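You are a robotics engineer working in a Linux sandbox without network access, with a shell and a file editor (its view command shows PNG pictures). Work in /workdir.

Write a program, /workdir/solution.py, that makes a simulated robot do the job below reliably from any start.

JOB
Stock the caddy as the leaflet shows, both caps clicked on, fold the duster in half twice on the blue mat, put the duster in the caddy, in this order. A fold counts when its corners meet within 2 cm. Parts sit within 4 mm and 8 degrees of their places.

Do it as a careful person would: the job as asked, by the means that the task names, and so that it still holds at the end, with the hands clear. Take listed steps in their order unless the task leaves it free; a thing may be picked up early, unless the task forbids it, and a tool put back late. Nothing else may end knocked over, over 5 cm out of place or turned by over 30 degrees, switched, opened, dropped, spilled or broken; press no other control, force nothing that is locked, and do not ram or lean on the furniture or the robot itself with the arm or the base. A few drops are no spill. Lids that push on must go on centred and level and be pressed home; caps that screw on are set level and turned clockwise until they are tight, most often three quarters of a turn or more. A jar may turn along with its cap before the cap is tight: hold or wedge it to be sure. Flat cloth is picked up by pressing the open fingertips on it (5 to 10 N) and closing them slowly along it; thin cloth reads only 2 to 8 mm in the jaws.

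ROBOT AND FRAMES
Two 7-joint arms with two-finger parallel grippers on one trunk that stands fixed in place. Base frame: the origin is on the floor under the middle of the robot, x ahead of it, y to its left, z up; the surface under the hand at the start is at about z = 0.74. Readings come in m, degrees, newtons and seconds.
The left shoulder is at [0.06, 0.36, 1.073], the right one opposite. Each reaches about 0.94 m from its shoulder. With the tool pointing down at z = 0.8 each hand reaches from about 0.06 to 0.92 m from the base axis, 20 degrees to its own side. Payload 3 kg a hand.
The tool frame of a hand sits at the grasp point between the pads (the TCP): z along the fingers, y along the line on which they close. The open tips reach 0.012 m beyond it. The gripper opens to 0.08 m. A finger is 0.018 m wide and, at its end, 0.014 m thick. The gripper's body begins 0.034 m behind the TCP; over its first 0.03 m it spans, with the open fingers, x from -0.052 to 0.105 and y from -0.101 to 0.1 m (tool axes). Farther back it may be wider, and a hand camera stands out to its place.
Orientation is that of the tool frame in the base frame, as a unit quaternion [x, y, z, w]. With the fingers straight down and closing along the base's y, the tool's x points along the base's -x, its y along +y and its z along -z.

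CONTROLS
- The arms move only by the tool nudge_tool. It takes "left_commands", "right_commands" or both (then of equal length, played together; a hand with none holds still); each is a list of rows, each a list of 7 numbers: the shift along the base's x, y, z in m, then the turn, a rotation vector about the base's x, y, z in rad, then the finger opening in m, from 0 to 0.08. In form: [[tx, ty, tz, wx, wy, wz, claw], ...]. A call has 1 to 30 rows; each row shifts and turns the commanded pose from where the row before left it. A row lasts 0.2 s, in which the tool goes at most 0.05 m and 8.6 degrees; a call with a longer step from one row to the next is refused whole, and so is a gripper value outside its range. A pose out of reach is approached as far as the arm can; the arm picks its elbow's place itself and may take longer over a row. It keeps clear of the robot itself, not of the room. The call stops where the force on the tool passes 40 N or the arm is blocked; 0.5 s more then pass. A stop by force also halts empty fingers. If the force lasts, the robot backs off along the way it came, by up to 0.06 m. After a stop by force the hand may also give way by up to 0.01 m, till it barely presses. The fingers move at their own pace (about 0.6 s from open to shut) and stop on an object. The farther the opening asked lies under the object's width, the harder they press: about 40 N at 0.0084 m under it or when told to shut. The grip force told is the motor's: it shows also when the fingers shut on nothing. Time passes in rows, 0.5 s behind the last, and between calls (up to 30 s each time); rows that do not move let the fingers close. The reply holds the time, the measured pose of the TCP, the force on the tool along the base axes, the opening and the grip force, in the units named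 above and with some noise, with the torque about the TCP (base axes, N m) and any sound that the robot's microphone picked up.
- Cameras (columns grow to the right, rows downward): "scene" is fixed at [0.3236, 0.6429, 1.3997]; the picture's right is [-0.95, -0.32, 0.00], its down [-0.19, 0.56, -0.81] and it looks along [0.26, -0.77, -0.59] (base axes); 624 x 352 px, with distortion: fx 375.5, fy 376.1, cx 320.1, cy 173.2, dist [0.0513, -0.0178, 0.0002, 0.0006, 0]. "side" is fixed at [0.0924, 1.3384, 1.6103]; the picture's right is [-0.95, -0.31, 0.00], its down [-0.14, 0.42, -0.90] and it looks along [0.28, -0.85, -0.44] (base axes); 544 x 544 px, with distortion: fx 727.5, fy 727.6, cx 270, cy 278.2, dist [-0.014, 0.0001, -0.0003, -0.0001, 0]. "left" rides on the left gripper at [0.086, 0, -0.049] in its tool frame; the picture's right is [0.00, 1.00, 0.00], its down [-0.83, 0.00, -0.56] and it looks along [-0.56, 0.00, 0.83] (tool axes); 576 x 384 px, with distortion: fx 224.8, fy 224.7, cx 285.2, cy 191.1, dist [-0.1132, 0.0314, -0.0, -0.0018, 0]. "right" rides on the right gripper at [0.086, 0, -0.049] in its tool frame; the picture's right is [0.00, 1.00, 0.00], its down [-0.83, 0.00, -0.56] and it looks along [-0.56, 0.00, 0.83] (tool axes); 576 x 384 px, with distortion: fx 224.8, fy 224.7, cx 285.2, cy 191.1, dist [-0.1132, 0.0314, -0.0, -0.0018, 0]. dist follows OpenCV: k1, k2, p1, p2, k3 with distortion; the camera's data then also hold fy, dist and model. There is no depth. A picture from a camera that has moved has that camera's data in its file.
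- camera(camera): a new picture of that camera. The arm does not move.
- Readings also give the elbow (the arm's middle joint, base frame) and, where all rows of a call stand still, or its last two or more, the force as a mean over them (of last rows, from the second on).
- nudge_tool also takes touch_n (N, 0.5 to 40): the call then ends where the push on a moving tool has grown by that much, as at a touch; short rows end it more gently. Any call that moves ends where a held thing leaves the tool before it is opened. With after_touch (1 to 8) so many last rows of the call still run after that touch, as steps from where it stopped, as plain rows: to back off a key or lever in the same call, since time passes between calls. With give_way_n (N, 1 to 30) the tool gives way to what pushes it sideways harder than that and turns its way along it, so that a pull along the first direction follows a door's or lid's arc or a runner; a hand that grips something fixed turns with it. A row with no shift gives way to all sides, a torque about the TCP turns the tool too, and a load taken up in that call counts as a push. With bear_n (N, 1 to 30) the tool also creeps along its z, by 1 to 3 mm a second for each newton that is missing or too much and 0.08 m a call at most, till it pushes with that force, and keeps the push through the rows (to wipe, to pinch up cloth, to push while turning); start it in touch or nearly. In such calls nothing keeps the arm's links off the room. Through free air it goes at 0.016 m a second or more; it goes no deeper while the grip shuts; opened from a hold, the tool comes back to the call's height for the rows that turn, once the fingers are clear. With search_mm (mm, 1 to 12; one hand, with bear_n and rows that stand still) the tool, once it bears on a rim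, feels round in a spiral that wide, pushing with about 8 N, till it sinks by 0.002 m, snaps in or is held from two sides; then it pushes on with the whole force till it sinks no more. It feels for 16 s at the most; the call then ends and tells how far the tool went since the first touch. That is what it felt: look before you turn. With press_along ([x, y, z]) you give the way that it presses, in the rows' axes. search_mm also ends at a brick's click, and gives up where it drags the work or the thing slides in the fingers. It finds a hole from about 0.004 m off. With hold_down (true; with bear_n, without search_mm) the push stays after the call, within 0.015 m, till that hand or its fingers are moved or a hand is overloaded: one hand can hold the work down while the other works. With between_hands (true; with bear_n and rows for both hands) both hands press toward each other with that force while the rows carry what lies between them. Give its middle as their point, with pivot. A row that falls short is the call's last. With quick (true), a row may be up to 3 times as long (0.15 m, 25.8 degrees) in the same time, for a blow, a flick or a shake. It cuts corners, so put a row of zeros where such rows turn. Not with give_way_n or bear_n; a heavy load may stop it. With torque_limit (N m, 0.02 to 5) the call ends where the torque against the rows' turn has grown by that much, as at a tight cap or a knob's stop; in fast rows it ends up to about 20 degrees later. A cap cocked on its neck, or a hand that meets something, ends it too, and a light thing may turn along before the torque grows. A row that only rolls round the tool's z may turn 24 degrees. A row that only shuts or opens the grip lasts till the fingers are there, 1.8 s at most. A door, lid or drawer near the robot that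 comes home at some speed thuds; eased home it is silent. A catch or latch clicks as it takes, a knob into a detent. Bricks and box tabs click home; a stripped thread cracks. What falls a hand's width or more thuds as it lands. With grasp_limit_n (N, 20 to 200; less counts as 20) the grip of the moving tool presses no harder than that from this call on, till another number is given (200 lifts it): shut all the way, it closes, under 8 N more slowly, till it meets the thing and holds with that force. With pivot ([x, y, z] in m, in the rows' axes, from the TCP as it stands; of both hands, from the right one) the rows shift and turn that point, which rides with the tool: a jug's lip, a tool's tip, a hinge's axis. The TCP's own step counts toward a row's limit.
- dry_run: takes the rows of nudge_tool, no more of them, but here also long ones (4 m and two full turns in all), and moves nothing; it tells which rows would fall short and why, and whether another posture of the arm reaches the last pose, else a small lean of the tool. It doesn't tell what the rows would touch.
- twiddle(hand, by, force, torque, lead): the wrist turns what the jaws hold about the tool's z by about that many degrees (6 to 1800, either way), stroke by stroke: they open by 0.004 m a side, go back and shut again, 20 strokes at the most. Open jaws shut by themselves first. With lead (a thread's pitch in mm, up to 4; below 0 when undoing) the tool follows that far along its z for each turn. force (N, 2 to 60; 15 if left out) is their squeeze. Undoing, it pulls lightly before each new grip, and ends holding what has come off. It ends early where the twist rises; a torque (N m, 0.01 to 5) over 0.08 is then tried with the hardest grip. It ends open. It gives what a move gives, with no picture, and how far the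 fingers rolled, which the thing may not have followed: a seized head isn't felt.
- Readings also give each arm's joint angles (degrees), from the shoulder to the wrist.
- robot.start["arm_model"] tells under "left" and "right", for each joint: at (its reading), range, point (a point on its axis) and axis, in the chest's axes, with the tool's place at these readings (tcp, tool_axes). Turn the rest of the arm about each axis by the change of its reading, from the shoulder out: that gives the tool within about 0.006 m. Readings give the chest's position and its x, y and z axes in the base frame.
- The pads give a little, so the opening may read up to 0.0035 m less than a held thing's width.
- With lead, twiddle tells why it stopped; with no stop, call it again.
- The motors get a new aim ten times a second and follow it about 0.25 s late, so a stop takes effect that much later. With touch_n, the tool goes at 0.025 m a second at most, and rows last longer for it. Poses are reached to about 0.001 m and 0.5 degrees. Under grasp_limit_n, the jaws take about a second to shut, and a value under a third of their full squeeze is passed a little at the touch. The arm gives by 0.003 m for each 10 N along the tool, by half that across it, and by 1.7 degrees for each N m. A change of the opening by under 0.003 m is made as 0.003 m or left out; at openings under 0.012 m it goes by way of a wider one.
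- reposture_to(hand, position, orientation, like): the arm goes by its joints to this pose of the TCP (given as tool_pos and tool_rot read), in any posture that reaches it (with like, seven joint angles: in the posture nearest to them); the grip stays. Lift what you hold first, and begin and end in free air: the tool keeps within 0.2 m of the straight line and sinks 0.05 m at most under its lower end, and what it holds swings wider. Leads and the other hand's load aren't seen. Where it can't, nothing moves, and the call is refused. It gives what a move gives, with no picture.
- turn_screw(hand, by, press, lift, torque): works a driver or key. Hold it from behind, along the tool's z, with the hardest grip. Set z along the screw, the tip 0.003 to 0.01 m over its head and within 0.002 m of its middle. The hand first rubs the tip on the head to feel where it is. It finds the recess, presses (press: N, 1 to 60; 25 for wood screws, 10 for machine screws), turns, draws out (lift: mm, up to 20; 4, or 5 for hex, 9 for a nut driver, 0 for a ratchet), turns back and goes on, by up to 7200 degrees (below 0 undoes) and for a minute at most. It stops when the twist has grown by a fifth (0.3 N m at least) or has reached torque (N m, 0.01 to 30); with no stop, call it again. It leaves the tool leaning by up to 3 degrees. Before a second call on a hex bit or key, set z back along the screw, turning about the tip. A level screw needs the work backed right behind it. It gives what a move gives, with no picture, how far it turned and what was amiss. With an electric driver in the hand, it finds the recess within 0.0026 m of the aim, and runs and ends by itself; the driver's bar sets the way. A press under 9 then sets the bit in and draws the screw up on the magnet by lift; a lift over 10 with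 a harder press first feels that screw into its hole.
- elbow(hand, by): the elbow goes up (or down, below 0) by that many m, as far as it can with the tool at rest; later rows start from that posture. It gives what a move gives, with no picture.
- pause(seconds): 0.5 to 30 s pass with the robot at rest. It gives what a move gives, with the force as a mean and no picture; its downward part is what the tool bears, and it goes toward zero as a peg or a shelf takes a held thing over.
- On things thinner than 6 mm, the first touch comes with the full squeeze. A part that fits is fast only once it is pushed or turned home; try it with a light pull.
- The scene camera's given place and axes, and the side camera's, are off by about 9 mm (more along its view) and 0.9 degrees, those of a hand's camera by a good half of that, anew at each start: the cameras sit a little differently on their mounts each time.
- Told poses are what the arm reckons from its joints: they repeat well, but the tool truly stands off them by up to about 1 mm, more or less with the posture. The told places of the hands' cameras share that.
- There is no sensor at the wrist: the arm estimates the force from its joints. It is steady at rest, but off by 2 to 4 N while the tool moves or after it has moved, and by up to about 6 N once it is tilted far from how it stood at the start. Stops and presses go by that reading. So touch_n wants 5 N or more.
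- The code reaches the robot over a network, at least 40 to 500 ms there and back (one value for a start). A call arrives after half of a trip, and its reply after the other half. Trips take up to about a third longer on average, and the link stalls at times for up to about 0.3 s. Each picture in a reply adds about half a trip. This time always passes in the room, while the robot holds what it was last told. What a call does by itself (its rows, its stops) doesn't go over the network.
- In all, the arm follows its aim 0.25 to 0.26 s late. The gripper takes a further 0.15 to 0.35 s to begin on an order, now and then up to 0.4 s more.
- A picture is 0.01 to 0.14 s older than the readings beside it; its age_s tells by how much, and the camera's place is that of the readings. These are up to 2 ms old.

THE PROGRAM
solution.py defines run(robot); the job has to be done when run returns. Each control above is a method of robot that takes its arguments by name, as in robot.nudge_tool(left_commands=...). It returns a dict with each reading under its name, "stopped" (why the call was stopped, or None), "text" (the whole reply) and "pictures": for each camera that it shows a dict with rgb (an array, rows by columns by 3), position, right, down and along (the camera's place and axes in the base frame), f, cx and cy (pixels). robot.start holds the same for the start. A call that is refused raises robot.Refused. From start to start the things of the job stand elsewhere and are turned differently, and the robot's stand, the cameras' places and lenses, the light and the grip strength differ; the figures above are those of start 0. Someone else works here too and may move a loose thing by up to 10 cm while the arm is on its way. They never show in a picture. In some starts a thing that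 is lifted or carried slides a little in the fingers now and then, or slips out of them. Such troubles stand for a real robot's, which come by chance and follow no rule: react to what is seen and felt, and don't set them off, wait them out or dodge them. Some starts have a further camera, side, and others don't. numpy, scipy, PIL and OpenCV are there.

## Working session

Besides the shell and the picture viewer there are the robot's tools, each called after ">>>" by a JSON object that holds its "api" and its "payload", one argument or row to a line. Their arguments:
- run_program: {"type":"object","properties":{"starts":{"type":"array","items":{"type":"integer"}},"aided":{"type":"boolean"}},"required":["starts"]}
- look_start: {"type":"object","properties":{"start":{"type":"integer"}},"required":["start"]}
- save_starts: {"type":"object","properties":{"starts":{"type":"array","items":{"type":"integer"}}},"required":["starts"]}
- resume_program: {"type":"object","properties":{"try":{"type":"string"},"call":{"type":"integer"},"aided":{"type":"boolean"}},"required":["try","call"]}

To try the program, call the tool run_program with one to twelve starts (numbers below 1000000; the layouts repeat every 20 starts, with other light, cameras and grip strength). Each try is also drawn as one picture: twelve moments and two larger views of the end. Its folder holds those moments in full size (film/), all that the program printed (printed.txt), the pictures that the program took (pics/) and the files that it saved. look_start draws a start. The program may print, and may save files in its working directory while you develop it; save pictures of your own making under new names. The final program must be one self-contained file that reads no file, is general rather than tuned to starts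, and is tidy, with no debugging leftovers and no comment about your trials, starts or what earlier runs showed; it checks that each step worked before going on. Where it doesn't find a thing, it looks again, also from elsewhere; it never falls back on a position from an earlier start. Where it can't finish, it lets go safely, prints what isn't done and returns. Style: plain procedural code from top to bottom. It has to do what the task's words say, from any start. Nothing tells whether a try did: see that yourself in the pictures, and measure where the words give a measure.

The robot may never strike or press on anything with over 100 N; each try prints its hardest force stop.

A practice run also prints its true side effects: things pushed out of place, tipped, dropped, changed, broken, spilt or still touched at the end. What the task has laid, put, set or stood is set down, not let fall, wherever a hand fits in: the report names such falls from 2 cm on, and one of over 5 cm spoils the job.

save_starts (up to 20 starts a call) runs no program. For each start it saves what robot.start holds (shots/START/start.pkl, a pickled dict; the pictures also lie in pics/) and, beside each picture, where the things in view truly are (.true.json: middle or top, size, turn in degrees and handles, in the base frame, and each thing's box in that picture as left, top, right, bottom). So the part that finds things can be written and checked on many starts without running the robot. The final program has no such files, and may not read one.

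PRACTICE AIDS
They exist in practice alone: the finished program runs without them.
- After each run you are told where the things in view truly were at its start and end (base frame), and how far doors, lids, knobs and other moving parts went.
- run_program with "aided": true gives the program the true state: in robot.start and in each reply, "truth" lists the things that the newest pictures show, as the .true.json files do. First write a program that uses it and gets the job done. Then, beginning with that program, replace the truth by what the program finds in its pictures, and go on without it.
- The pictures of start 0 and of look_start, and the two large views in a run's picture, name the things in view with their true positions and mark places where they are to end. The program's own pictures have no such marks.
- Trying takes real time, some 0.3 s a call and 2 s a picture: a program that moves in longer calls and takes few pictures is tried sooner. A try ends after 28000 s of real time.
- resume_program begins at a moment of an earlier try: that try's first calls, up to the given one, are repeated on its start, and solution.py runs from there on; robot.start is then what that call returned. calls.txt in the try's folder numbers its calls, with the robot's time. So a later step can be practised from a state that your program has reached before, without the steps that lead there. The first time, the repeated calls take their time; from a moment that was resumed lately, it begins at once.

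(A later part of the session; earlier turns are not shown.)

```bash
cd /workdir && cat src/e_cloth.py
```

```text
# ---------------------------------------------------------------- spreading the duster

DUSTER_SIDE = 0.272
PINCH = 0.03                     # the opening with which the fingertips are set on the cloth
WIDE_PINCH = 0.044
ANY_TURN = (0, 25, -25, 45, -45, 70, -70, 90, -90, 135, -135, 180)


def work_line(job):
    """How far from the mat's right edge the middle of the free part of the mat lies."""
    caddy = placed(grid((BLOCK_HALF[0], TRAY_MIDDLE - BLOCK_HALF[1]), (-BLOCK_HALF[1], BLOCK_HALF[1]), 0), job["caddy"])
    return max((on_mat(job, caddy)[:, 1].max() + MAT_SIZE[1]) / 2, MAT_SIZE[1] - 0.18)


def work_front(job):
    """How far from the mat's near edge the spread duster is to begin."""
    return np.clip(on_mat(job, job["leaflet"])[0] - 0.35, 0.035, max(0.05, 0.31 - job["mat"][0]))


def area_of(outline):
    return cv2.contourArea(outline.astype(np.float32), True)


def duster_outline(job, view, height):
    """The duster's outline, anticlockwise in steps of 2 mm, or None."""
    ahead, left = np.arange(-0.1, 0.62, 0.001), np.arange(-0.02, MAT_SIZE[1] + 0.05, 0.001)
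    pixels = project(view, placed(grid(ahead, left, height), job["mat"])).reshape(len(ahead), len(left), 2)
    yellow = sample(view["masks"]["yellow"], pixels) > 0.5
    yellow = cv2.morphologyEx(yellow.astype(np.uint8), cv2.MORPH_OPEN, np.ones((3, 3)))
    yellow = cv2.morphologyEx(yellow, cv2.MORPH_CLOSE, np.ones((5, 5)))
    contour = max(cv2.findContours(yellow, cv2.RETR_EXTERNAL, cv2.CHAIN_APPROX_NONE)[0], key=cv2.contourArea, default=None)
    if contour is None or cv2.contourArea(contour) < 3000:
        return None
    line = placed(np.c_[ahead[contour[:, 0, 1]], left[contour[:, 0, 0]], np.zeros(len(contour))], job["mat"])[:, :2]
    line = ndimage.gaussian_filter1d(line[::int(np.sign(area_of(line)))], 1.5, axis=0, mode="wrap")
    along = np.cumsum(np.linalg.norm(line - np.roll(line, 1, axis=0), axis=1))
    steps = np.arange(0, along[-1], 0.002)
    return np.c_[np.interp(steps, along, line[:, 0], period=along[-1]), np.interp(steps, along, line[:, 1], period=along[-1])]


def look_down(job, xy, height):
    """A view with the right hand's camera straight above this place."""
    yaw = min(165, middle_yaw("right", xy) + 110)
    return look_from(job, xy - facing(yaw, -24).apply(CAMERA_PLACE)[:2], height, yaw, -24)


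def free_fingers(job, hand, lean):
    """Tips the hand low over the mat and draws it aside, which sheds the duster if it has caught on a finger."""
    park(job, HANDS[hand == "left"])
    spot = mat_point(job, work_front(job) + 0.12, work_line(job) - 0.04)
    yaw = middle_yaw(hand, spot)
    aside = spot - 0.08 * np.sign(lean) * heading(yaw)
    travel(job, hand, at(spot, 0.3), yaw, OPEN)
    follow(job, {hand: [(at(spot, 0.1), yaw), (at(spot, 0.1), (yaw, lean)), (at(aside, 0.1), None), (at(aside, 0.2), None)]})
    park(job, "left")


def see_duster(job, level=0.002):
    """The duster's outline, which lies so high, as seen from above it."""
    park(job, "left")
    for lean in (-45, 45) * 3:
        job["claw"]["right"] = OPEN
        view = look_down(job, job["duster"], 0.33)
        outline = duster_outline(job, view, level)
        jaws = tool_pos(job, "right") + tool_rot(job, "right").apply(grid(0, np.linspace(-0.04, 0.04, 17), (-0.012, -0.004)))
        caught = sample(view["masks"]["yellow"], project(view, jaws)[:, None]).mean() > 0.1
        if caught or outline is None:
            print("  lost", caught)  # dev
            free_fingers(job, "right" if caught else "left", lean)
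            job["duster"] = mat_point(job, 0.2, 0.5 if lean < 0 else 0.3)
            continue
        aim, job["duster"] = job["duster"], (outline.min(axis=0) + outline.max(axis=0)) / 2
        if np.linalg.norm(job["duster"] - aim) < 0.06:
            job["view"] = view; report(job, outline)  # dev
            return outline
    raise RuntimeError("the duster was not found")


def tips_of(outline):
    """The outline's outward corners, each with how much it looks like a corner of the cloth itself."""
    def turning(reach):
        before, after = outline - np.roll(outline, reach, axis=0), np.roll(outline, -reach, axis=0) - outline
        return wrap(bearing(after.T) - bearing(before.T)), after - before

    (near, _), (middle, inward), (far, _) = turning(5), turning(11), turning(20)
    sharp = near + middle
    tips = []
    for index in np.flatnonzero((sharp == ndimage.maximum_filter1d(sharp, 15, mode="wrap")) & (middle > 25)):
        square = np.exp(-((middle[index] - 88) / 22) ** 2 - ((far[index] - middle[index] - 3) / 25) ** 2
                        - (max(middle[index] - near[index] - 8, 0) / 20) ** 2)
        tips.append({"index": index, "place": outline[index], "inward": unit(inward[index]), "turn": middle[index],
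                     "corner": max(square, 0.45 * np.clip((middle[index] - 40) / 60, 0, 1))})
    return tips


def edge_between(outline, first, second):
    """The outline from one tip to the next, and how straight it runs."""
    edge = np.roll(outline, -first["index"], axis=0)[:(second["index"] - first["index"]) % len(outline) + 1]
    bulge = (edge - edge[0]) @ heading(bearing(edge[-1] - edge[0]) - 90)
    return edge, np.exp(-(bulge.max() / 0.012) ** 2 - (bulge.min() / 0.025) ** 2)


def pair_merit(outline, first, second):
    """How much it promises to lift the duster by two tips, the second of which follows the first."""
    length = np.linalg.norm(second["place"] - first["place"])
    corners = first["corner"] + second["corner"] + 2 * first["corner"] * second["corner"]
    return ((0.1 < length < DUSTER_SIDE + 0.012) * (0.15 + corners) * (0.25 + edge_between(outline, first, second)[1])
            * (0.1 + length) * 0.6 ** (first["tried"] + second["tried"]))


def tilted(angles, way, tilt):
    """The angles with the fingertips swung that way by so many degrees."""
    swing = Rotation.from_rotvec(tilt * np.append(heading(bearing(way) - 90), 0), degrees=True)
    yaw, pitch, roll = (swing * facing(*angles) * DOWN.inv()).as_euler("ZYX", degrees=True)
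    return np.array([angles[0] + wrap(yaw - angles[0]), -pitch, roll])


def workable(poses):
    """The hands' poses, tilted as far as it takes to reach them and to keep the arms apart."""
    middle, options = np.mean([place for place, _ in poses.values()], axis=0), []
    for inward in range(0, 31, 5):
        option = {}
        for hand, (place, angles) in poses.items():
            angles = tilted(angles, middle - place, inward)
            option[hand] = place, max((tilted(angles, place - SHOULDERS[hand], tilt) for tilt in (0, 8, -8, 16, -16, 24, -24, 32, 40)),
                                      key=lambda angles: min(spare_reach(hand, place, angles), 0.012))
        gap = clearance("right", *option["right"], 0, arm_balls("left", *option["left"])) if len(poses) == 2 else 1
        options.append((gap, option))
        if gap > 0.01:
            break
    return max(options, key=lambda option: option[0])[1]


def carry(job, way, **options):
    """Leads the hands through a list of their poses."""
    return follow(job, {hand: [poses[hand] for poses in way] for hand in way[0]}, **options)


def plan_hands(job, spots, yaws, opening, turns=(0, 180)):
    """The cost and the angles with which the hands best work at their spots, near their yaws; None if they cannot."""
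    points, options = obstacles(job), {}
    for hand, spot in spots.items():
        place, options[hand] = at(spot, TIP), []
        for turn, lean in grid(turns, (0, 10, 20, -10, -20, -30)):
            off_middle = wrap(yaws[hand] + turn - middle_yaw(hand, place))
            angles = np.array([middle_yaw(hand, place) + off_middle, lean, 0])
            if (min(spare_reach(hand, place + rise * UP, angles) for rise in (0, 0.08)) > 0.005
                    and room_around(job, hand, place, angles, opening, points) > 0.008):
                askew = abs(turn if len(spots) == 2 else wrap(turn, 180))
                options[hand].append((askew / 90 + abs(lean) / 60 + abs(off_middle) / 2000, angles))
        options[hand].sort(key=lambda option: option[0])
    if len(spots) == 1:
        return next(((cost, {hand: angles}) for cost, angles in options[hand]), None)
    plans = []
    for left_cost, left in options["left"][:20]:
        balls = arm_balls("left", at(spots["left"], TIP), left)
        for right_cost, right in options["right"][:20]:
            gap = clearance("right", at(spots["right"], TIP), right, opening, balls)
            if gap > 0.01:
                plans.append((left_cost + right_cost + 25 * max(0.02 - gap, 0), {"left": left, "right": right}))
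    return min(plans, key=lambda plan: plan[0], default=None)


def plan_one_hand(job, spot, yaw, opening, turns=(0, 180)):
    """The hand that best works alone at the spot and its angles, or None."""
    plans = [(plan[0] + 0.2 * (hand == "left"), hand, plan[1][hand]) for hand in HANDS
             if (plan := plan_hands(job, {hand: spot}, {hand: yaw}, opening, turns))]
    return min(plans, key=lambda plan: plan[0])[1:] if plans else None


def hover_over(job, spots, angles, opening):
    """Brings the hands just above their spots, and the other one out of the way; returns whether they got there."""
    for hand in HANDS:
        if hand not in spots:
            park(job, hand)
    for hand in sorted(spots, reverse=True):
        first = beside(spots["left"], spots["right"]) if hand == "left" and len(spots) == 2 else spots[hand]
        if travel(job, hand, at(first, 0.1), angles[hand], opening):
            return False
    follow(job, {hand: [(at(spot, height), angles[hand]) for height in (0.1, 0.04)] for hand, spot in spots.items()}, step=0.025)
    return all(np.linalg.norm(tool_pos(job, hand)[:2] - spot) < 0.006 for hand, spot in spots.items())


def beside(left, right):
    """Where the left hand waits while the right one comes or goes."""
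    away = left + 0.12 * unit(unit(left - right) + (0, 1)) - SHOULDERS["left"][:2]
    return SHOULDERS["left"][:2] + unit(away) * np.clip(np.linalg.norm(away), 0.36, 0.76)


def press_on(job, hands, force):
    """Sets the fingertips on the cloth with this force or a little more."""
    lift_to(job, hands, TIP + 0.001, step=0.005, touch_n=6)
    for _ in range(10):
        hands = [hand for hand in hands if tool_force(job, hand)[2] < force]
        rows = {}
        for hand in hands:
            push = tool_force(job, hand)[2]
            gap = np.clip(tool_pos(job, hand)[2] - TABLE - TIP - 0.002, 0, 0.003) * (push < 2.5)
            rows[hand] = [[0, 0, -down, 0, 0, 0, job["claw"][hand]] for down in (gap + 0.0003 * (force + 3 - push), 0)]
        if not rows or play(job, rows):
            break


def pinch(job, spots, angles, opening):
    """Pinches up the top layer at the spots; returns whether every hand has got hold of it."""
    if not hover_over(job, spots, angles, opening):
        return False
    for deeper in (0, 0.006, 0.012):
        empty = [hand for hand in spots if not holds_cloth(job, hand)]
        if not empty:
            break
        if deeper:
            follow(job, {hand: [(at(spots[hand] + deeper * unit(job["duster"] - spots[hand]), 0.04), None)] for hand in empty},
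                   claw=opening + deeper, rest=2)
        press_on(job, empty, 6)
        closing = [[0] * 6 + [width] for width in np.linspace(opening + deeper, 0, 8)[1:]]
        shut_and_lift(job, {hand: closing for hand in empty})
    return all(holds_cloth(job, hand) for hand in spots)


def scoop(job, edges, inward, angles, depth, thick):
    """One finger of each hand holds the cloth down while the other pushes all layers of its edge up against it."""
    def pose(hand, opening):
        roll = np.degrees(thick / max(opening + 0.014, 0.032))
        return at(edges[hand] + (depth + wider - opening / 2) * inward, -opening / 2 * np.radians(roll)), rolled(angles[hand], inward, roll)

    def row(hand, before, after):
        (start, start_angles), (end, end_angles) = pose(hand, before), pose(hand, after)
        return [*(end - start), *(facing(*end_angles) * facing(*start_angles).inv()).as_rotvec(), after]

    for wider in (0, 0.003, 0.006):
        openings = np.linspace(depth + 0.012 + 2 * wider, 0.004, 11)[[0, 0, *range(11)]]
        poses = {hand: pose(hand, openings[0]) for hand in edges if not holds_cloth(job, hand)}
        if not poses:
            break
        if wider:
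            follow(job, {hand: [(at(place, 0.04), turn)] for hand, (place, turn) in poses.items()}, claw=openings[0], rest=3)
        elif not hover_over(job, {hand: poses[hand][0][:2] for hand in edges}, {hand: poses[hand][1] for hand in edges}, openings[0]):
            break
        press_on(job, poses, 6)
        shut_and_lift(job, {hand: [row(hand, *pair) for pair in zip(openings, openings[1:])] + [[0] * 7] for hand in poses})
    return all(holds_cloth(job, hand) for hand in edges)


def shut_and_lift(job, rows):
    if play(job, rows, grasp_limit_n=200):
        set_claw(job, rows, 0)
    f = [round(tool_force(job, hand)[2]) for hand in rows]  # dev
    lift_to(job, rows, 0.034, step=0.01, rest=2)
    print("  took", job["now"]["clock"], len(next(iter(rows.values()))), {hand[0]: jaw_width(job, hand) for hand in rows}, f)  # dev


def holds_cloth(job, hand):
    return job["claw"][hand] == 0 and jaw_width(job, hand) > 0.0008


def let_go(job, hands, opening=PINCH):
    set_claw(job, hands, opening)
    lift_to(job, hands, max(0.08, *(tool_pos(job, hand)[2] - TABLE for hand in hands)), step=0.02)


def withdraw(job, hands):
    if len(hands) == 2:
        move(job, "left", at(beside(*(tool_pos(job, hand)[:2] for hand in HANDS)), max(0.12, tool_pos(job, "left")[2] - TABLE)))
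    park(job, "left")


def lay_out(job, hands):
    """Lifts the held duster till it hangs free, and draws it toward the robot while it sinks; returns why that stopped."""
    angles = {hand: tool_angles(job, hand) for hand in hands}
    middle, line = np.mean([tool_pos(job, hand)[:2] for hand in hands], axis=0), work_line(job)
    offsets = {hand: tool_pos(job, hand)[:2] - middle for hand in hands}
    both = len(hands) == 2
    turn = wrap(job["mat"][2] + 90 - bearing(offsets["left"])) if both else 0
    length = 0.27 if both else 0.34
    front = work_front(job)
    far = min(on_mat(job, job["leaflet"])[0] - 0.03, front + 0.11 + length)

    def poses(centre, height, share=1):
        legs = {}
        for hand in hands:
            place = at(centre + placed([(*offsets[hand], 0)], (0, 0, share * turn))[0, :2], height)
            yaw = np.clip(angles[hand][0] + share * turn, *middle_yaw(hand, place) + np.array([-115, 115]))
            legs[hand] = place, np.array([yaw, *angles[hand][1:] * (1 - share)])
        return workable(legs)

    start = mat_point(job, front + 0.2, line)
    rise = [poses(middle, height, 0) for height in (0.1, 0.2)]
    if carry(job, rise + [poses(middle + k * (start - middle), length + 0.06, k) for k in (0, 0.25, 0.5, 0.75, 1)], step=0.03):
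        return job["now"]["stopped"]
    if both:
        for hand in hands:
            offsets[hand] = 0.123 * unit(offsets[hand])
        follow(job, {hand: [(place, None)] for hand, (place, _) in poses(start, length + 0.06).items()}, step=0.003, touch_n=6)
        half = np.linalg.norm(tool_pos(job, "left") - tool_pos(job, "right")) / 2 - 0.003
        half -= TIP * np.mean([np.linalg.norm(tool_rot(job, hand).apply(UP)[:2]) for hand in hands])
        offsets = {hand: half * unit(offset) for hand, offset in offsets.items()}
        print("  stretched", round(2 * half, 3), [jaw_width(job, hand) for hand in hands])  # dev
    job["duster"] = mat_point(job, front + length / 2, line)
    descent = ((far - 0.01, length), (front + length - 0.05, length - 0.05), (front + 0.025, 0.028))
    return (carry(job, [poses(start, length + 0.06), poses(mat_point(job, far, line), length + 0.04)], step=0.03, rest=4)
            or carry(job, [poses(mat_point(job, ahead, line), height) for ahead, height in descent], step=0.025))


def spot_inside(outline, place, depth=0.023):
    """The point nearest to the place that lies so deep inside the outline, or as deep as it can."""
    spots = place + grid(*[np.arange(-0.06, 0.061, 0.002)] * 2)
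    depths = np.array([cv2.pointPolygonTest(outline.astype(np.float32), tuple(spot), True) for spot in spots])
    return spots[np.argmin(np.linalg.norm(spots - place, axis=1) + 4 * np.maximum(depth - depths, 0))]


def grips_for(outline, first, second):
    """The ways to take two tips, the better first: their spots, and for a scoop the way into the cloth."""
    edge, straight = edge_between(outline, first, second)
    grips = [([first["spot"], second["spot"]], None)]
    if straight > 0.3 and not first["tried"] + second["tried"] and area_of(outline) > 0.3 * DUSTER_SIDE ** 2:
        along = (edge - edge[0]) @ unit(edge[-1] - edge[0])
        grips.insert(0, (edge[(along > 0.014) & (along < along[-1] - 0.014)][[0, -1]], heading(bearing(edge[-1] - edge[0]) + 90)))
    return grips


def tries_at(job, spot):
    """How often the duster has been taken hold of about here, one time after the other."""
    return sum(np.linalg.norm(spot - other) < 0.045 for other in job["tried"])


def choose_grip(job, outline):
    """Where the hands are to take hold of the duster next, their angles, and the way of the scoop or None for a pinch."""
    tips = tips_of(outline)
    for tip in tips:
        tip["spot"] = spot_inside(outline, tip["place"])
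        tip["tried"] = tries_at(job, tip["spot"])
    pairs = sorted(((pair_merit(outline, first, second), i, k) for i, first in enumerate(tips) for k, second in enumerate(tips)), reverse=True)
    best, grip = 0.04, None
    for merit, i, k in pairs[:8]:
        for rank, (ends, inward) in enumerate(grips_for(outline, tips[i], tips[k]) if merit > best else []):
            for left, right in (ends, ends[::-1]):
                way, spots = bearing(left - right), {"left": left, "right": right}
                if merit / (1 + rank) > best and abs(wrap(way - 90)) < 110:
                    plan = plan_hands(job, spots, {"left": way + 180, "right": way}, WIDE_PINCH, ANY_TURN if inward is None else (0, 180))
                    worth = merit / (1 + rank + 0.2 * plan[0] + 0.002 * abs(wrap(way - 90))) if plan else 0
                    if worth > best:
                        best, grip = worth, (spots, plan[1], inward)
    print(" pairs", [round(float(m), 2) for m, i, k in pairs[:3]], round(best, 2), grip and grip[2] is not None)  # dev
    if grip:
        return grip
    middle = outline.mean(axis=0)
    for tip in sorted(tips, key=lambda tip: -0.6 ** tip["tried"] * (tip["corner"] + 8 * np.linalg.norm(tip["place"] - middle))):
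        plan = plan_one_hand(job, tip["spot"], bearing(tip["inward"]), PINCH, ANY_TURN)
        if plan:
            return {plan[0]: tip["spot"]}, {plan[0]: plan[1]}, None
    raise RuntimeError("the duster is out of reach")


def lift_and_lay(job, outline):
    """Takes the duster by two tips or by one and lays it out anew, unless a scoop has caught more than one layer."""
    spots, angles, inward = choose_grip(job, outline)
    draw(job, outline, spots, angles, inward)  # dev
    if inward is None:
        pinch(job, spots, angles, PINCH)
    else:
        scoop(job, spots, inward, angles, 0.024, 0.0014)
    doubled = inward is not None and max(jaw_width(job, hand) for hand in spots) > 0.0028
    failed = [spot for hand, spot in spots.items() if doubled or not holds_cloth(job, hand)]
    if failed:
        job["tried"] += failed
    else:
        if lay_out(job, list(spots)) and len(spots) == 2:
            free = "left" if holds_cloth(job, "right") else "right"
            set_claw(job, [free], PINCH)
            park(job, free)
            del spots[free]
            lay_out(job, list(spots))
        job["tried"] = [tool_pos(job, hand)[:2] for hand, spot in spots.items() for _ in range(1 + tries_at(job, spot))]
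    let_go(job, spots)
    withdraw(job, spots)


def corners_of(outline, yaw=0):
    """Where the four sides of the outline meet, looking toward yaw: near right, far right, far left, near left."""
    box = cv2.boxPoints(cv2.minAreaRect(outline.astype(np.float32))).astype(float)
    box = box[::int(np.sign(area_of(box)))]
    box = np.roll(box, -np.argmax([unit(side) @ heading(yaw) for side in np.roll(box, -1, axis=0) - box]), axis=0)
    lines = []
    for start, end in zip(box, np.roll(box, -1, axis=0)):
        way = bearing(end - start)
        share = (outline - start) @ heading(way) / np.linalg.norm(end - start)
        inward = (outline - start) @ heading(way + 90)
        side = outline[(np.abs(share - 0.5) < 0.36) & (inward < inward.max() / 2)]
        side = side if len(side) > 5 else np.array([start, end])
        dx, dy, x, y = cv2.fitLine(1000 * side.astype(np.float32), cv2.DIST_HUBER, 0, 0.01, 0.01).ravel()
        lines.append((-dy, dx, (dx * y - dy * x) / 1000))
    lines = np.array(lines, float)
    return np.array([np.linalg.lstsq(lines[[i - 1, i], :2], lines[[i - 1, i], 2], rcond=None)[0] for i in range(4)])


def sides_of(corners):
    """The lengths of the right, far, left and near side."""
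    return np.linalg.norm(np.roll(corners, -1, axis=0) - corners, axis=1)


def missing_at(outline, corners):
    """How far each corner lies outside the outline."""
    return np.array([-cv2.pointPolygonTest(outline.astype(np.float32), tuple(corner), True) for corner in corners])


def rolled(angles, way, roll):
    """The angles rolled so that the finger that lies toward way is the higher one."""
    return np.array([*angles[:2], roll * np.sign(heading(angles[0] + 90) @ way)])


def sweep(job, ends, ways, angles):
    """One finger holds the cloth while the other strokes it out to its edge, which turns back what lies folded over."""
    starts = {hand: ends[hand] - OPEN * ways[hand] for hand in ends}
    follow(job, {hand: [(at(starts[hand], 0.06), rolled(angles[hand], ways[hand], 1.5))] for hand in ends}, claw=0.012, rest=2)
    lift_to(job, ends, 0.03)
    press_on(job, ends, 3)
    play(job, {hand: [[*0.0034 * ways[hand], 0, 0, 0, 0, opening] for opening in np.linspace(0.0188, OPEN, 10)]
               + [[0] * 6 + [OPEN]] for hand in ends}, bear_n=4)
    lift_to(job, ends, 0.07, step=0.02)


def smooth(job, end, way):
    """Strokes the cloth out to this point of its edge with one hand."""
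    spot = end - 0.06 * way
    plan = plan_one_hand(job, spot, bearing(way) + 90, OPEN)
    if plan:
        hand, angles = plan
        park(job, HANDS[hand == "left"])
        if not travel(job, hand, at(spot, 0.08), angles, 0.012):
            sweep(job, {hand: end}, {hand: way}, {hand: angles})


def smooth_corner(job, corners, i, missing):
    way = unit(unit(corners[i] - corners[i - 1]) + unit(corners[i] - corners[i - 3]))
    smooth(job, corners[i] - max(0, 2 * missing - 0.055) * way, way)


def lies_square(job, outline):
    """Whether the duster lies nearly open and square to the mat."""
    corners = corners_of(outline)
    askew = wrap(bearing((np.roll(corners, -1, axis=0) - corners).T) - job["mat"][2], 90)
    print("  spread?", askew.round(), (1000 * missing_at(outline, corners)).round(), round(area_of(outline) / DUSTER_SIDE ** 2, 2))  # dev
    return (sides_of(corners).min() > 0.21 and np.abs(askew).max() < 15 and np.ptp(askew) < 10
            and area_of(outline) > 0.9 * area_of(corners) and missing_at(outline, corners).max() < 0.055)


def spread_duster(job):
    """Lifts, lays out and smooths the duster until it lies flat; returns its outline."""
    strokes, uncurled = 0, False
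    for attempt in range(24):
        outline = see_duster(job)
        if over_caddy(job, outline).any():
            shake_out(job, outline)
            continue
        if lies_square(job, outline):
            corners, leeway = corners_of(outline), 0.00025 * attempt
            missing = missing_at(outline, corners)
            whole = sides_of(corners).min() > DUSTER_SIDE - 0.012 - leeway and area_of(outline) > (DUSTER_SIDE - 0.007 - leeway) ** 2
            if whole and uncurled and missing.max() < 0.006 + 0.001 * strokes + leeway:
                return outline
            # The near corners, by which it was held, may be curled up although they look whole from above.
            ears = [i for i in (1, 2) if missing[i] > (0.006 if whole else 0.012)]
            ears += [i for i in (3, 0) if whole and (missing[i] > 0.006 or not uncurled)]
            if ears and strokes < 1 + whole:
                strokes, uncurled = strokes + 1, whole
                for i in ears:
                    smooth_corner(job, corners, i, missing[i])
                continue
        strokes, uncurled = 0, False
        lift_and_lay(job, outline)
    raise RuntimeError("the duster does not lie flat")
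```

```bash
cd /workdir && cat src/f_fold.py src/g_run.py
```

```text
# ---------------------------------------------------------------- folding the duster and putting it away

CORNER_GAP = 0.02


def back_off(job, hand):
    """Lets go of the cloth and draws the fingers straight out of it."""
    set_claw(job, [hand], 0.024)
    shift(job, hand, tool_rot(job, hand).apply(-0.07 * UP), step=0.015)


def fold_once(job, outline):
    """Lifts the flat duster by its middle line and draws it onto the mat doubled; returns whether it was held all the way."""
    corners = corners_of(outline)
    across, along = corners[2:].sum(axis=0) - corners[:2].sum(axis=0), corners[1:3].sum(axis=0) - corners[::3].sum(axis=0)
    # The fold is set a little askew, which makes up for what the outer layer loses round the second fold.
    way, half = 0.45 * bearing(across) + 0.55 * (bearing(along) + 90) + 0.6, np.linalg.norm(across) / 4 - 0.02
    sides = {"left": 1, "right": -1}
    spots = {hand: corners.mean(axis=0) + side * half * heading(way) + 0.0015 * heading(way + 90) for hand, side in sides.items()}
    plan = plan_hands(job, spots, {"left": way + 180, "right": way}, WIDE_PINCH, (0, 15, -15))
    done = plan is not None and pinch(job, spots, plan[1], WIDE_PINCH)
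    if done:
        first, line = max(-0.05, 0.27 - job["mat"][0]), work_line(job)
        last = min(first + 0.26, on_mat(job, job["leaflet"])[0] - 0.08)
        path = [workable({hand: (at(mat_point(job, first + k * (last - first), line + side * half), height),
                                 plan[1][hand] + (job["mat"][2] + 90 - way, 0, 0)) for hand, side in sides.items()})
                for k, height in ((0, 0.16), (0, 0.135), (0.45, 0.112), (0.72, 0.085), (1, 0.028))]
        carry(job, [{hand: (at(spots[hand], 0.16), None) for hand in HANDS}, path[0]], step=0.02, rest=4)
        carry(job, path[1:], step=0.015)
        done = all(holds_cloth(job, hand) for hand in HANDS)
        job["duster"] = mat_point(job, last - 0.06, line)
    let_go(job, HANDS)
    withdraw(job, HANDS)
    return done


def misfit(outline, depth, width):
    """How far the outline is from a rectangle of this size."""
    corners = corners_of(outline)
    return max(np.abs(sides_of(corners) - (depth, width, depth, width)).max(), missing_at(outline, corners).max() - 0.005)


def fold_again(job, outline):
    """Lays the right end of the once folded duster on its left end; returns whether it was held all the way."""
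    corners = corners_of(outline)
    right, left = corners[:2].mean(axis=0), corners[2:].mean(axis=0)
    way = unit(left - right)
    goal, yaw = left - 0.044 * way, bearing(way) - 90
    hand = "right" if spare_reach("right", at(goal, 0.03), rolled((yaw, 0), way, -25)) > 0.012 else "left"
    plan = plan_hands(job, {hand: right + 0.03 * way}, {hand: yaw}, OPEN)
    done = plan is not None and scoop(job, {hand: right}, way, plan[1], 0.045, 0.0028)
    if done:
        lift_to(job, [hand], 0.052, step=0.015, rest=2)
        start, path = tool_pos(job, hand)[:2], []
        for k, height, roll in ((0.25, 0.068, 0), (0.55, 0.096, -8), (0.82, 0.063, -18), (1, 0.021, -25)):
            angles = rolled(plan[1][hand], way, roll)
            path.append((at(start + k * (goal - start), height) - facing(*angles).apply(TIP * UP), angles))
        follow(job, {hand: path}, step=0.02)
        done = holds_cloth(job, hand)
        job["duster"] = left + (right - left) / 4
    back_off(job, hand)
    return done


def layer_corners(view, place, ways):
    """The corners of the layers that show round a place: points from which edges run about along both ways."""
    steps, inner, length = np.arange(-0.02, 0.07, 0.0004), np.s_[125:, 125:], 40
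    points = place + np.c_[grid(steps, steps) @ ways, np.zeros(len(steps) ** 2)].reshape(len(steps), len(steps), 3)
    pixels = project(view, points)
    light = np.log(sample(view["smooth"], pixels)[..., :2].mean(axis=2) + 8)
    blueness = sample(view["tint"], pixels)[..., 1]
    cloth = blueness < 0.6 * np.median(blueness[inner])

    def slope(image, blur):
        return np.array([ndimage.gaussian_filter(image, blur, order) for order in ((1, 0), (0, 1))])

    def along_edge(turn, order):
        edge = np.tensordot(heading(turn + 90)[::order], rise, 1)
        return np.mean([np.roll(edge, -np.rint(k * heading(turn)[::order]).astype(int), (0, 1)) for k in range(2, length)], axis=0)

    rise = slope(light, 1) - slope(light, 4)
    rise = np.where(ndimage.minimum_filter(cloth, 5), rise / (5.5 * np.median(np.abs(rise[0][inner])) + 1e-4), slope(6.0 * cloth, 1))
    rise /= np.maximum(np.linalg.norm(rise, axis=0), 1)
    first, second = ([along_edge(order * turn, order) for turn in range(-32, 33, 4)] for order in (1, -1))
    rating = np.minimum(first, ndimage.maximum_filter1d(second, 13, axis=0)).max(axis=0)
    rating = ndimage.gaussian_filter(rating, 1)[:-length, :-length]
    return points[:-length, :-length][(rating == ndimage.maximum_filter(rating, 13)) & (rating > 0.62), :2]


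def see_corners(job, corners, level):
    """The corners of the layers at the last of these corners, as seen at a slant from close by."""
    ways = np.array([unit(corners[2] - corners[3]), unit(corners[0] - corners[3])])
    points, middle = obstacles(job), middle_yaw("right", corners[3])
    for lean, turn in grid((0, -12, -24, -36), (55, 20, 90)):
        yaw = middle + wrap(bearing(ways[1]) + turn - middle)
        camera = facing(yaw, lean).apply(CAMERA_PLACE)
        place = at(corners[3] + (0.008 - (0.047 + camera[2]) * np.array([0.14, 0.42])) @ ways - camera[:2], 0.055)
        if room_around(job, "right", place, (yaw, lean), OPEN, points) > 0.015 and spare_reach("right", place, (yaw, lean)) > 0:
            break
    job["claw"]["right"] = OPEN
    view = look_from(job, place, 0.055, yaw, lean)
    keep(job, view, corners, level, ways, layer_corners(view, at(corners[3], level), ways))  # dev
    return layer_corners(view, at(corners[3], level), ways)


def gap_of(points):
    return np.linalg.norm(points[:, None] - points, axis=2).max() if len(points) else np.inf


def shake_out(job, outline):
    """Lifts the top layer of the duster by the corner away from the caddy's block, and lays it out on the mat."""
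    free = placed([(-0.3, 0.2, 0)], job["caddy"])[0, :2] if over_caddy(job, outline).any() else mat_point(job, 0, MAT_SIZE[1])
    for place in sorted(outline[::8], key=lambda place: np.linalg.norm(place - free)):
        spot = spot_inside(outline, place, 0.038)
        plan = plan_hands(job, {"right": spot}, {"right": bearing(job["duster"] - spot)}, PINCH, ANY_TURN)
        if plan:
            if pinch(job, {"right": spot}, plan[1], PINCH):
                lay_out(job, ["right"])
            break
    let_go(job, ["right"])
    job["tried"] = [tool_pos(job, "right")[:2]]


def fold_duster(job, strict):
    """Spreads the duster and folds it twice; returns whether that has worked."""
    if not fold_once(job, spread_duster(job)):
        return False
    outline = see_duster(job)
    print("FOLD1", round(misfit(outline, 0.1345, 0.277), 4))  # dev
    if misfit(outline, 0.1345, 0.277) > (0.0075 if strict else 0.02) or not fold_again(job, outline):
        job["tried"] = [spot_inside(outline, corner) for corner in np.repeat(corners_of(outline), (1, 3, 3, 1), axis=0)]
        return False
    outline = see_duster(job)
    print("FOLD2", round(misfit(outline, 0.137, 0.139), 3))  # dev
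    for _ in range(2):
        if misfit(outline, 0.137, 0.139) > 0.03:
            break
        corners = corners_of(outline)
        smooth(job, corners[2:].mean(axis=0), unit(corners[3] - corners[0]))
        smooth_corner(job, corners, 3, 0)
        outline = see_duster(job)
        print("TIDY", round(misfit(outline, 0.137, 0.139), 3))  # dev
        # The slanted view overstates the gap to a corner that stands up.
        if misfit(outline, 0.137, 0.139) < 0.02 and gap_of(see_corners(job, corners_of(outline), 0.006)) < CORNER_GAP + 0.003 or not strict:
            return True
    shake_out(job, outline)
    return False


def tray_middle(job):
    return placed([(TRAY_MIDDLE, 0, 0)], job["caddy"])[0, :2]


def plan_entry(job):
    """The way, along the block, on which the duster is drawn into the tray, where the hand ends and its angles there."""
    points, tray = obstacles(job), tray_middle(job)
    way = heading(job["caddy"][2] + 90)
    way = way * np.sign(way @ (tray - mat_point(job, 0.35, 0.4)))
    yaw, plans = wrap(bearing(way) + 90), []
    for beyond, lean, roll in grid((0.044, 0.038, 0.033), (0, 10, 20, -10, -20), (0, 6, 12, 18)):
        angles = rolled((yaw, lean), way, roll)
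        end = tray + beyond * way - facing(*angles).apply(TIP * UP)[:2]
        places = [at(end - back * way, height) for back, height in ((0, 0.03), (0.05, 0.06), (0.17, 0.06), (0.02, 0.12))]
        room = min(room_to_work(job, place, angles, 0.024, points) for place in places)
        plans.append((min(room, 0.012) + 0.5 * beyond - 1e-4 * (abs(lean) + roll), way, end, angles))
    return max(plans, key=lambda plan: plan[0])[1:]


def draw_into_tray(job, outline):
    """Takes the folded duster by its last fold and draws it over the rim into the tray; returns whether it was held all the way."""
    corners = corners_of(outline)
    fold, yaw = corners[:2].mean(axis=0), bearing(corners[1] - corners[0])
    way, end, angles = plan_entry(job)
    plan = plan_hands(job, {"right": fold + 0.02 * heading(yaw + 90)}, {"right": yaw}, OPEN, (0,))
    done = plan is not None and scoop(job, {"right": fold}, heading(yaw + 90), plan[1], 0.026, 0.003)
    if done:
        lift_to(job, ["right"], 0.052, step=0.015, rest=2)
        rel(job)  # dev
        start, start_angles = tool_pos(job, "right")[:2], plan[1]["right"]
        lead = end - np.clip((end - start) @ way - 0.1, 0.17, 0.26) * way
        bend = lead + 0.4 * (start - lead) - 0.4 * max((start - lead) @ way, 0) * way
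        path = [(at(bend, 0.055), start_angles), (at(lead, 0.06), (start_angles + angles) / 2), (at(end - 0.1 * way, 0.065), angles),
                (at(end - 0.04 * way, 0.06), angles), (at(end, 0.045), angles), (at(end, 0.03), angles)]
        follow(job, {"right": path}, step=0.01)
        done = holds_cloth(job, "right")
        job["duster"] = tray_middle(job)
    back_off(job, "right")
    return done


def slide_top(job, spot, by):
    """Slides the duster's top layer with the fingertips."""
    plan = plan_hands(job, {"right": spot}, {"right": job["caddy"][2]}, 0.004, ANY_TURN)
    if plan and hover_over(job, {"right": spot}, plan[1], 0.004):
        press_on(job, ["right"], 4)
        shift(job, "right", np.append(by, 0), step=0.003)
        lift_to(job, ["right"], 0.07, step=0.02)


def square_up(job, outline):
    """Slides the top layer, which falls short on the way over the rim, back to the others; returns the gap that is left."""
    corners = corners_of(outline, plan_entry(job)[2][0])
    inward, found = unit(corners[0] - corners[3]), see_corners(job, corners, FLOOR + 0.006)
    for _ in range(4):
        gap = gap_of(found)
        if not 0.014 < gap < 0.06 or np.ptp(found @ inward) < 0.009 or np.ptp(found @ heading(bearing(inward) + 90)) > 0.024:
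            break
        by = found[np.argmin(found @ inward)] - found[np.argmax(found @ inward)] + 0.006 * inward
        by = unit(by) * min(1.25 * np.linalg.norm(by), 0.018)
        print("  slide", (1000 * by).round())  # dev
        slide_top(job, found[np.argmax(found @ inward)] + 0.055 * unit(corners[1] - corners[3]), by)
        found = see_corners(job, corners, FLOOR + 0.006)
        if gap_of(found) > gap - 0.002:
            break
    return gap_of(found)


def stow_duster(job):
    """Puts the folded duster in the caddy's tray; returns whether it lies inside with its corners together."""
    outline = see_duster(job)
    for _ in range(3):
        if over_caddy(job, outline).any() or misfit(outline, 0.137, 0.139) > 0.03:
            break
        outline = see_duster(job, FLOOR + 0.002 if draw_into_tray(job, outline) else 0.002)
    print("TRAY", round(misfit(outline, 0.138, 0.138), 3), (np.abs(in_caddy(job, outline) - (TRAY_MIDDLE, 0)).max(0) * 1000).round())  # dev
    if over_caddy(job, outline).mean() < 0.6 or square_up(job, outline) > CORNER_GAP - 0.001:
        return False
    outline = see_duster(job, FLOOR + 0.002)
    print("FIXED", round(misfit(outline, 0.138, 0.138), 3), (np.abs(in_caddy(job, outline) - (TRAY_MIDDLE, 0)).max(0) * 1000).round())  # dev
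    return np.abs(in_caddy(job, outline) - (TRAY_MIDDLE, 0)).max() < BLOCK_HALF[1] + 0.006 and misfit(outline, 0.138, 0.14) < 0.026


# ---------------------------------------------------------------- the whole job

def clear_hands(job):
    """Sets down whatever the hands still hold, and takes them up and away."""
    holding = [hand for hand in HANDS if job["claw"][hand] == 0]
    if holding:
        lift_to(job, holding, 0.025, step=0.005, touch_n=6)
        let_go(job, holding, 0.05)
    for hand in HANDS:
        lift_to(job, [hand], max(0.25, tool_pos(job, hand)[2] - TABLE))


def run(robot):
    job = {"robot": robot, "now": robot.start, "claw": dict.fromkeys(HANDS, OPEN), "heard": "", "balance": {},
           "mount": dict.fromkeys(HANDS, np.zeros(6)), "parts": {}, "stocked": [], "bumps": [], "tried": []}
    job["T"] = {}  # dev
    stowed = False
    try:
        survey(job)
        stock_caddy(job)
        dump(job); print("STOCKED", job["now"]["clock"])  # dev
        for tries_left in range(6, -1, -1):
            if fold_duster(job, strict=tries_left > 1):
                check_stock(job)
                stowed = stow_duster(job)
            if stowed and again(job): stowed = False  # dev
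            if stowed:
                break
        check_stock(job)
    except (RuntimeError, robot.Refused) as trouble:
        print(f"Stopped: {trouble}.")
    clear_hands(job)
    for name in PARTS:
        if name not in job["stocked"]:
            print(f"Not done: the {name} is not in its place.")
    if not stowed:
        print("Not done: the duster does not lie in the caddy with its corners together.")
    print("END", job["now"]["clock"], " " * 2500)  # dev
```

```bash
cd /workdir && ls runs | tail -15 && cut -c1-170 runs/079_start411/printed.txt | awk '/STOCKED/{f=1} f' | grep -v '^ *$' | head -150
```

```text
078_start22
078_start24
078_start38
079_start400
079_start402
079_start403
079_start404
079_start408
079_start410
079_start411
079_start415
079_start416
079_start417
079_start418
079_start419
STOCKED 164.1
SEE 1 172.0 0.19 0.803 (339 -19 1) (392 -98 1) (330 -57 43) (477 69 3) Q [[188 -147] [411 -44] [486 81] [383 50]] [246. 146. 108. 277.] [95, 39, 74]
  spread? [ 25. -31.  17. -45.] [164.   0.  18.  -1.] 0.19
 pairs [0.17, 0.11, 0.1] 0.15 False
 grip {'left': ([0.452, 0.048], [-123.0, 0.0, 0.0]), 'right': ([0.377, -0.066], [57.0, 20.0, 0.0])}
STOP 194.6 stopped in row 4 (left hand): the held thing left the tool; the commanded pose i 
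  took 201.8 7 {'l': 0.004, 'r': 0.0043} [0, 5]
  stretched 0.194 [0.004, 0.004]
SEE 2 236.2 0.39 0.789 (442 -69 1) (349 -118 1) (285 -69 1) (335 157 5) Q [[283 -137] [444 -60] [325 203] [282 48]] [178. 288. 160. 185.] [80]
  spread? [ 26.  24. -15.   0.] [29.  4. 45. -1.] 0.37
 pairs [0.27, 0.17, 0.17] 0.26 False
 grip {'left': ([0.319, 0.114], [-61.0, 0.0, 0.0]), 'right': ([0.41, -0.051], [119.0, 0.0, 0.0])}
  took 261.2 7 {'l': 0.003, 'r': 0.0026} [5, 9]
  stretched 0.206 [0.003, 0.0026]
SEE 3 286.9 0.71 0.77 (294 -105 30) (535 -67 9) (489 161 1) (371 138 11) Q [[292 -107] [531 -73] [493 209] [305 101]] [241. 285. 217. 208.] []
  spread? [ 8.  8. 30. -4.] [-1.  5. 37.  1.] 0.73
 pairs [0.67, 0.44, 0.14] 0.66 True
 grip {'left': ([0.501, 0.155], [-81.0, 0.0, 0.0]), 'right': ([0.532, -0.051], [99.0, 0.0, 0.0])}
STOP 305.2 stopped in row 12 (left hand): the held thing left the tool; the commanded pose  
  took 308.1 13 {'l': 0.002, 'r': 0.0017} [0, 1]
  stretched 0.211 [0.002, 0.0017]
SEE 4 332.6 0.88 0.772 (584 -93 1) (311 -102 3) (309 156 13) (562 147 3) Q [[312 -102] [587 -88] [569 131] [298 165]] [275. 220. 274. 268.] []
  spread? [ 3.  4. -7.  3.] [ 2.  5. 12. 15.] 0.89
 pairs [0.95, 0.52, 0.35] 0.75 False
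 grip {'left': ([0.558, -0.068], [-178.0, 0.0, 0.0]), 'right': ([0.335, -0.076], [2.0, 20.0, 0.0])}
STOP 355.5 stopped in row 2 (right hand): the force on the tool passed its limit at 40 N (t [([0.559, -0.0671, 0.7546], [0.3081, 0.212, 1.226], [26.6, 47.8, 14.7, 98.5, -
  took 364.7 7 {'l': 0.0023, 'r': 0.0023} [0, 5]
STOP 371.4 stopped in row 26 (right hand): the arm was blocked (forearm on something outsid [([0.5292, 0.1024, 1.0696], [0.1211, 0.324, 1.392], [14.8, -2.1, 13.7, 121.2, 
NOTE 371.4 {'the right forearm leant on something, up to 35 N': ''}
STOP 377.8 stopped in row 8 (right hand): the arm was blocked; the commanded pose is now th [([0.4454, -0.1071, 0.9039], [0.267, -0.5361, 1.255], [122.0, -54.4, -91.7, 14
NOTE 377.8 {'the right forearm leant on something, up to 14 N': ''}
NOTE 379.2 {'the right forearm leant on something, up to 14 N': ''}
NOTE 380.0 {'the right forearm leant on something, up to 10 N': ''}
STOP 382.6 stopped in row 10 (right hand): the arm was blocked; the commanded pose is now t [([0.4336, -0.0754, 1.0707], [0.255, -0.5139, 1.2849], [123.5, -53.4, -69.6, 1
NOTE 382.6 {'the right forearm leant on something, up to 18 N': ''}
STOP 385.8 stopped in row 6 (right hand): the arm was blocked (forearm on something outside [([0.4195, -0.0806, 1.0705], [0.2531, -0.508, 1.2918], [124.1, -52.0, -67.8, 1
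NOTE 385.8 {'the right forearm leant on something, up to 46 N': '', 'hardest press of base, trunk or arm so far': '46 N'}
SEE 5 385.8 0.24 0.799 (479 -63 6) (410 -158 7) (404 -173 9) (419 -120 1) Q [[425 -240] [489 -133] [503 -6] [361 -40]] [124. 128. 147. 210.] [16, 82, 39, 55]
  spread? [-31.  -6.  13.  18.] [38. -3. 16. 16.] 0.24
 pairs [0.15, 0.13, 0.13] 0.13 False
 grip {'left': ([0.387, -0.069], [-66.0, 20.0, 0.0]), 'right': ([0.433, -0.174], [114.0, 0.0, 0.0])}
STOP 389.8 stopped in row 4 (right hand): the arm was blocked; the commanded pose is now th [([0.4259, -0.1302, 1.07], [0.239, -0.5622, 1.2569], [115.6, -61.0, -64.4, 134
NOTE 389.8 {'the right forearm leant on something, up to 60 N': '', 'hardest press of base, trunk or arm so far': '46 N'}
NOTE 390.8 {'hardest press of base, trunk or arm so far': '46 N'}
NOTE 391.8 {'hardest press of base, trunk or arm so far': '46 N'}
NOTE 393.2 {'hardest press of base, trunk or arm so far': '46 N'}
NOTE 395.2 {'hardest press of base, trunk or arm so far': '46 N'}
STOP 399.7 stopped in row 9 (right hand): the arm was blocked (forearm on something outside [([0.3963, -0.1073, 1.0704], [0.2371, -0.539, 1.281], [118.2, -56.8, -59.6, 13
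NOTE 399.7 {'the right forearm leant on something, up to 42 N': '', 'hardest press of base, trunk or arm so far': '46 N'}
SEE 6 399.7 0.24 0.799 (479 -63 6) (410 -158 7) (404 -173 9) (419 -120 1) Q [[427 -243] [489 -133] [503 -6] [359 -42]] [126. 128. 148. 212.] [16, 82, 39, 55]
  spread? [-29.  -6.  14.  19.] [41. -3. 16. 15.] 0.24
 pairs [0.07, 0.07, 0.07] 0.07 False
 grip {'left': ([0.479, -0.042], [-110.0, 10.0, 0.0]), 'right': ([0.431, -0.174], [70.0, 10.0, 0.0])}
STOP 406.5 stopped in row 20 (right hand): the arm was blocked; the commanded pose is now t [([0.4314, -0.1743, 0.8936], [0.2059, -0.5961, 1.2451], [104.5, -56.9, -90.3, 
NOTE 406.5 {'the right forearm leant on something, up to 28 N': '', 'hardest press of base, trunk or arm so far': '46 N'}
NOTE 407.5 {'the right forearm leant on something, up to 19 N': '', 'hardest press of base, trunk or arm so far': '46 N'}
NOTE 409.9 {'the right forearm leant on something, up to 19 N': '', 'hardest press of base, trunk or arm so far': '46 N'}
NOTE 411.0 {'hardest press of base, trunk or arm so far': '46 N'}
NOTE 413.1 {'hardest press of base, trunk or arm so far': '46 N'}
NOTE 417.5 {'hardest press of base, trunk or arm so far': '46 N'}
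SEE 7 419.1 0.24 0.799 (479 -63 6) (410 -158 7) (404 -173 9) (419 -120 1) Q [[432 -232] [489 -134] [504 -7] [357 -46]] [113. 128. 152. 200.] [16, 82, 39, 55]
  spread? [-30.  -7.  15.  22.] [31. -3. 15. 17.] 0.24
 pairs [0.03, 0.02, 0.02] 0.04 None
 grip {'right': ([0.479, -0.041], [47.0, 0.0, 0.0])}
NOTE 426.2 {'hardest press of base, trunk or arm so far': '46 N'}
NOTE 428.7 {'hardest press of base, trunk or arm so far': '46 N'}
NOTE 430.8 {'hardest press of base, trunk or arm so far': '46 N'}
NOTE 431.8 {'hardest press of base, trunk or arm so far': '46 N'}
NOTE 435.0 {'hardest press of base, trunk or arm so far': '46 N'}
NOTE 436.4 {'hardest press of base, trunk or arm so far': '46 N'}
  took 436.4 7 {'r': 0.002} [8]
NOTE 440.7 {'hardest press of base, trunk or arm so far': '46 N'}
NOTE 443.3 {'hardest press of base, trunk or arm so far': '46 N'}
NOTE 447.9 {'hardest press of base, trunk or arm so far': '46 N'}
NOTE 449.3 {'hardest press of base, trunk or arm so far': '46 N'}
NOTE 450.5 {'hardest press of base, trunk or arm so far': '46 N'}
NOTE 456.5 {'hardest press of base, trunk or arm so far': '46 N'}
SEE 8 457.9 0.31 0.783 (391 20 2) (460 -82 10) (536 19 13) (501 18 13) Q [[189 -36] [446 -71] [655 -5] [442 39]] [260. 219. 218. 264.] [35]
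  spread? [ -8.  18. -12.  16.] [128.  -0. 121.   4.] 0.31
 pairs [0.56, 0.36, 0.25] 0.29 True
 grip {'left': ([0.38, 0.064], [-16.0, 10.0, 0.0]), 'right': ([0.519, 0.025], [164.0, 20.0, 0.0])}
NOTE 463.0 {'hardest press of base, trunk or arm so far': '46 N'}
NOTE 468.3 {'hardest press of base, trunk or arm so far': '46 N'}
NOTE 473.6 {'hardest press of base, trunk or arm so far': '46 N'}
NOTE 475.6 {'hardest press of base, trunk or arm so far': '46 N'}
NOTE 476.6 {'hardest press of base, trunk or arm so far': '46 N'}
NOTE 480.3 {'hardest press of base, trunk or arm so far': '46 N'}
NOTE 481.7 {'hardest press of base, trunk or arm so far': '46 N'}
  took 481.7 13 {'l': 0.0026, 'r': 0.002} [10, 6]
NOTE 487.4 {'hardest press of base, trunk or arm so far': '46 N'}
NOTE 491.4 {'hardest press of base, trunk or arm so far': '46 N'}
  stretched 0.237 [0.0023, 0.0017]
NOTE 494.0 {'hardest press of base, trunk or arm so far': '46 N'}
NOTE 498.2 {'hardest press of base, trunk or arm so far': '46 N'}
NOTE 499.6 {'hardest press of base, trunk or arm so far': '46 N'}
NOTE 500.8 {'hardest press of base, trunk or arm so far': '46 N'}
NOTE 502.2 {'hardest press of base, trunk or arm so far': '46 N'}
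NOTE 505.2 {'hardest press of base, trunk or arm so far': '46 N'}
NOTE 514.6 {'hardest press of base, trunk or arm so far': '46 N'}
SEE 9 514.6 0.4 0.767 (304 126 2) (462 10 1) (319 -117 7) (453 86 4) Q [[353 -108] [462 -2] [443 93] [329 187]] [152.  97. 148. 296.] [76]
  spread? [ 44.  11. -39.   5.] [-1. -8. -1. 11.] 0.38
 pairs [0.18, 0.1, 0.1] 0.15 False
 grip {'left': ([0.461, 0.015], [-136.0, 10.0, 0.0]), 'right': ([0.342, -0.097], [44.0, 10.0, 0.0])}
NOTE 522.0 {'hardest press of base, trunk or arm so far': '46 N'}
NOTE 526.0 {'hardest press of base, trunk or arm so far': '46 N'}
NOTE 528.2 {'hardest press of base, trunk or arm so far': '46 N'}
NOTE 530.3 {'hardest press of base, trunk or arm so far': '46 N'}
NOTE 531.3 {'hardest press of base, trunk or arm so far': '46 N'}
STOP 534.2 stopped in row 6 (left hand): the held thing left the tool; the commanded pose i 
NOTE 534.2 {'hardest press of base, trunk or arm so far': '46 N'}
NOTE 535.6 {'hardest press of base, trunk or arm so far': '46 N'}
NOTE 537.0 {'hardest press of base, trunk or arm so far': '46 N'}
  took 537.0 7 {'l': 0.0023, 'r': 0.0017} [2, 7]
NOTE 541.6 {'hardest press of base, trunk or arm so far': '46 N'}
NOTE 543.0 {'hardest press of base, trunk or arm so far': '46 N'}
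  stretched 0.163 [0.0023, 0.0017]
NOTE 545.7 {'hardest press of base, trunk or arm so far': '46 N'}
NOTE 549.9 {'hardest press of base, trunk or arm so far': '46 N'}
NOTE 551.3 {'hardest press of base, trunk or arm so far': '46 N'}
NOTE 552.5 {'hardest press of base, trunk or arm so far': '46 N'}
NOTE 553.7 {'hardest press of base, trunk or arm so far': '46 N'}
NOTE 556.9 {'hardest press of base, trunk or arm so far': '46 N'}
NOTE 563.1 {'hardest press of base, trunk or arm so far': '46 N'}
SEE 10 564.7 0.89 0.767 (541 201 2) (339 125 15) (317 -95 1) (581 -61 11) Q [[308 -105] [586 -49] [541 205] [301 155]] [285. 258. 245. 261.] []
  spread? [11. 10. 12.  1.] [10.  4.  5. 17.] 0.91
 pairs [1.03, 0.52, 0.26] 0.51 False
 grip {'left': ([0.524, 0.176], [-81.0, 0.0, 0.0]), 'right': ([0.556, -0.04], [99.0, 0.0, 0.0])}
NOTE 571.1 {'hardest press of base, trunk or arm so far': '46 N'}
NOTE 573.9 {'hardest press of base, trunk or arm so far': '46 N'}
NOTE 576.1 {'hardest press of base, trunk or arm so far': '46 N'}
NOTE 578.1 {'hardest press of base, trunk or arm so far': '46 N'}
NOTE 579.1 {'hardest press of base, trunk or arm so far': '46 N'}
NOTE 580.1 {'hardest press of base, trunk or arm so far': '46 N'}
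NOTE 583.7 {'hardest press of base, trunk or arm so far': '46 N'}
NOTE 585.3 {'hardest press of base, trunk or arm so far': '46 N'}
  took 585.3 7 {'l': 0.0013, 'r': 0.002} [12, 5]
NOTE 589.1 {'hardest press of base, trunk or arm so far': '46 N'}
NOTE 590.4 {'hardest press of base, trunk or arm so far': '46 N'}
  stretched 0.218 [0.0013, 0.002]
NOTE 593.0 {'hardest press of base, trunk or arm so far': '46 N'}
NOTE 597.2 {'hardest press of base, trunk or arm so far': '46 N'}
NOTE 598.6 {'hardest press of base, trunk or arm so far': '46 N'}
NOTE 599.8 {'hardest press of base, trunk or arm so far': '46 N'}
NOTE 601.2 {'hardest press of base, trunk or arm so far': '46 N'}
NOTE 604.5 {'hardest press of base, trunk or arm so far': '46 N'}
NOTE 609.5 {'hardest press of base, trunk or arm so far': '46 N'}
SEE 11 609.5 0.84 0.758 (350 145 7) (555 119 1) (552 -120 15) (335 -114 12) Q [[311 -117] [555 -130] [554 135] [316 148]] [244. 266. 238. 265.] []
  spread? [-3.  0. -3. -1.] [-3. 11.  9.  9.] 0.85
 pairs [0.83, 0.45, 0.36] 0.83 True
 grip {'left': ([0.556, 0.108], [-91.0, 0.0, 0.0]), 'right': ([0.553, -0.104], [89.0, 0.0, 0.0])}
```

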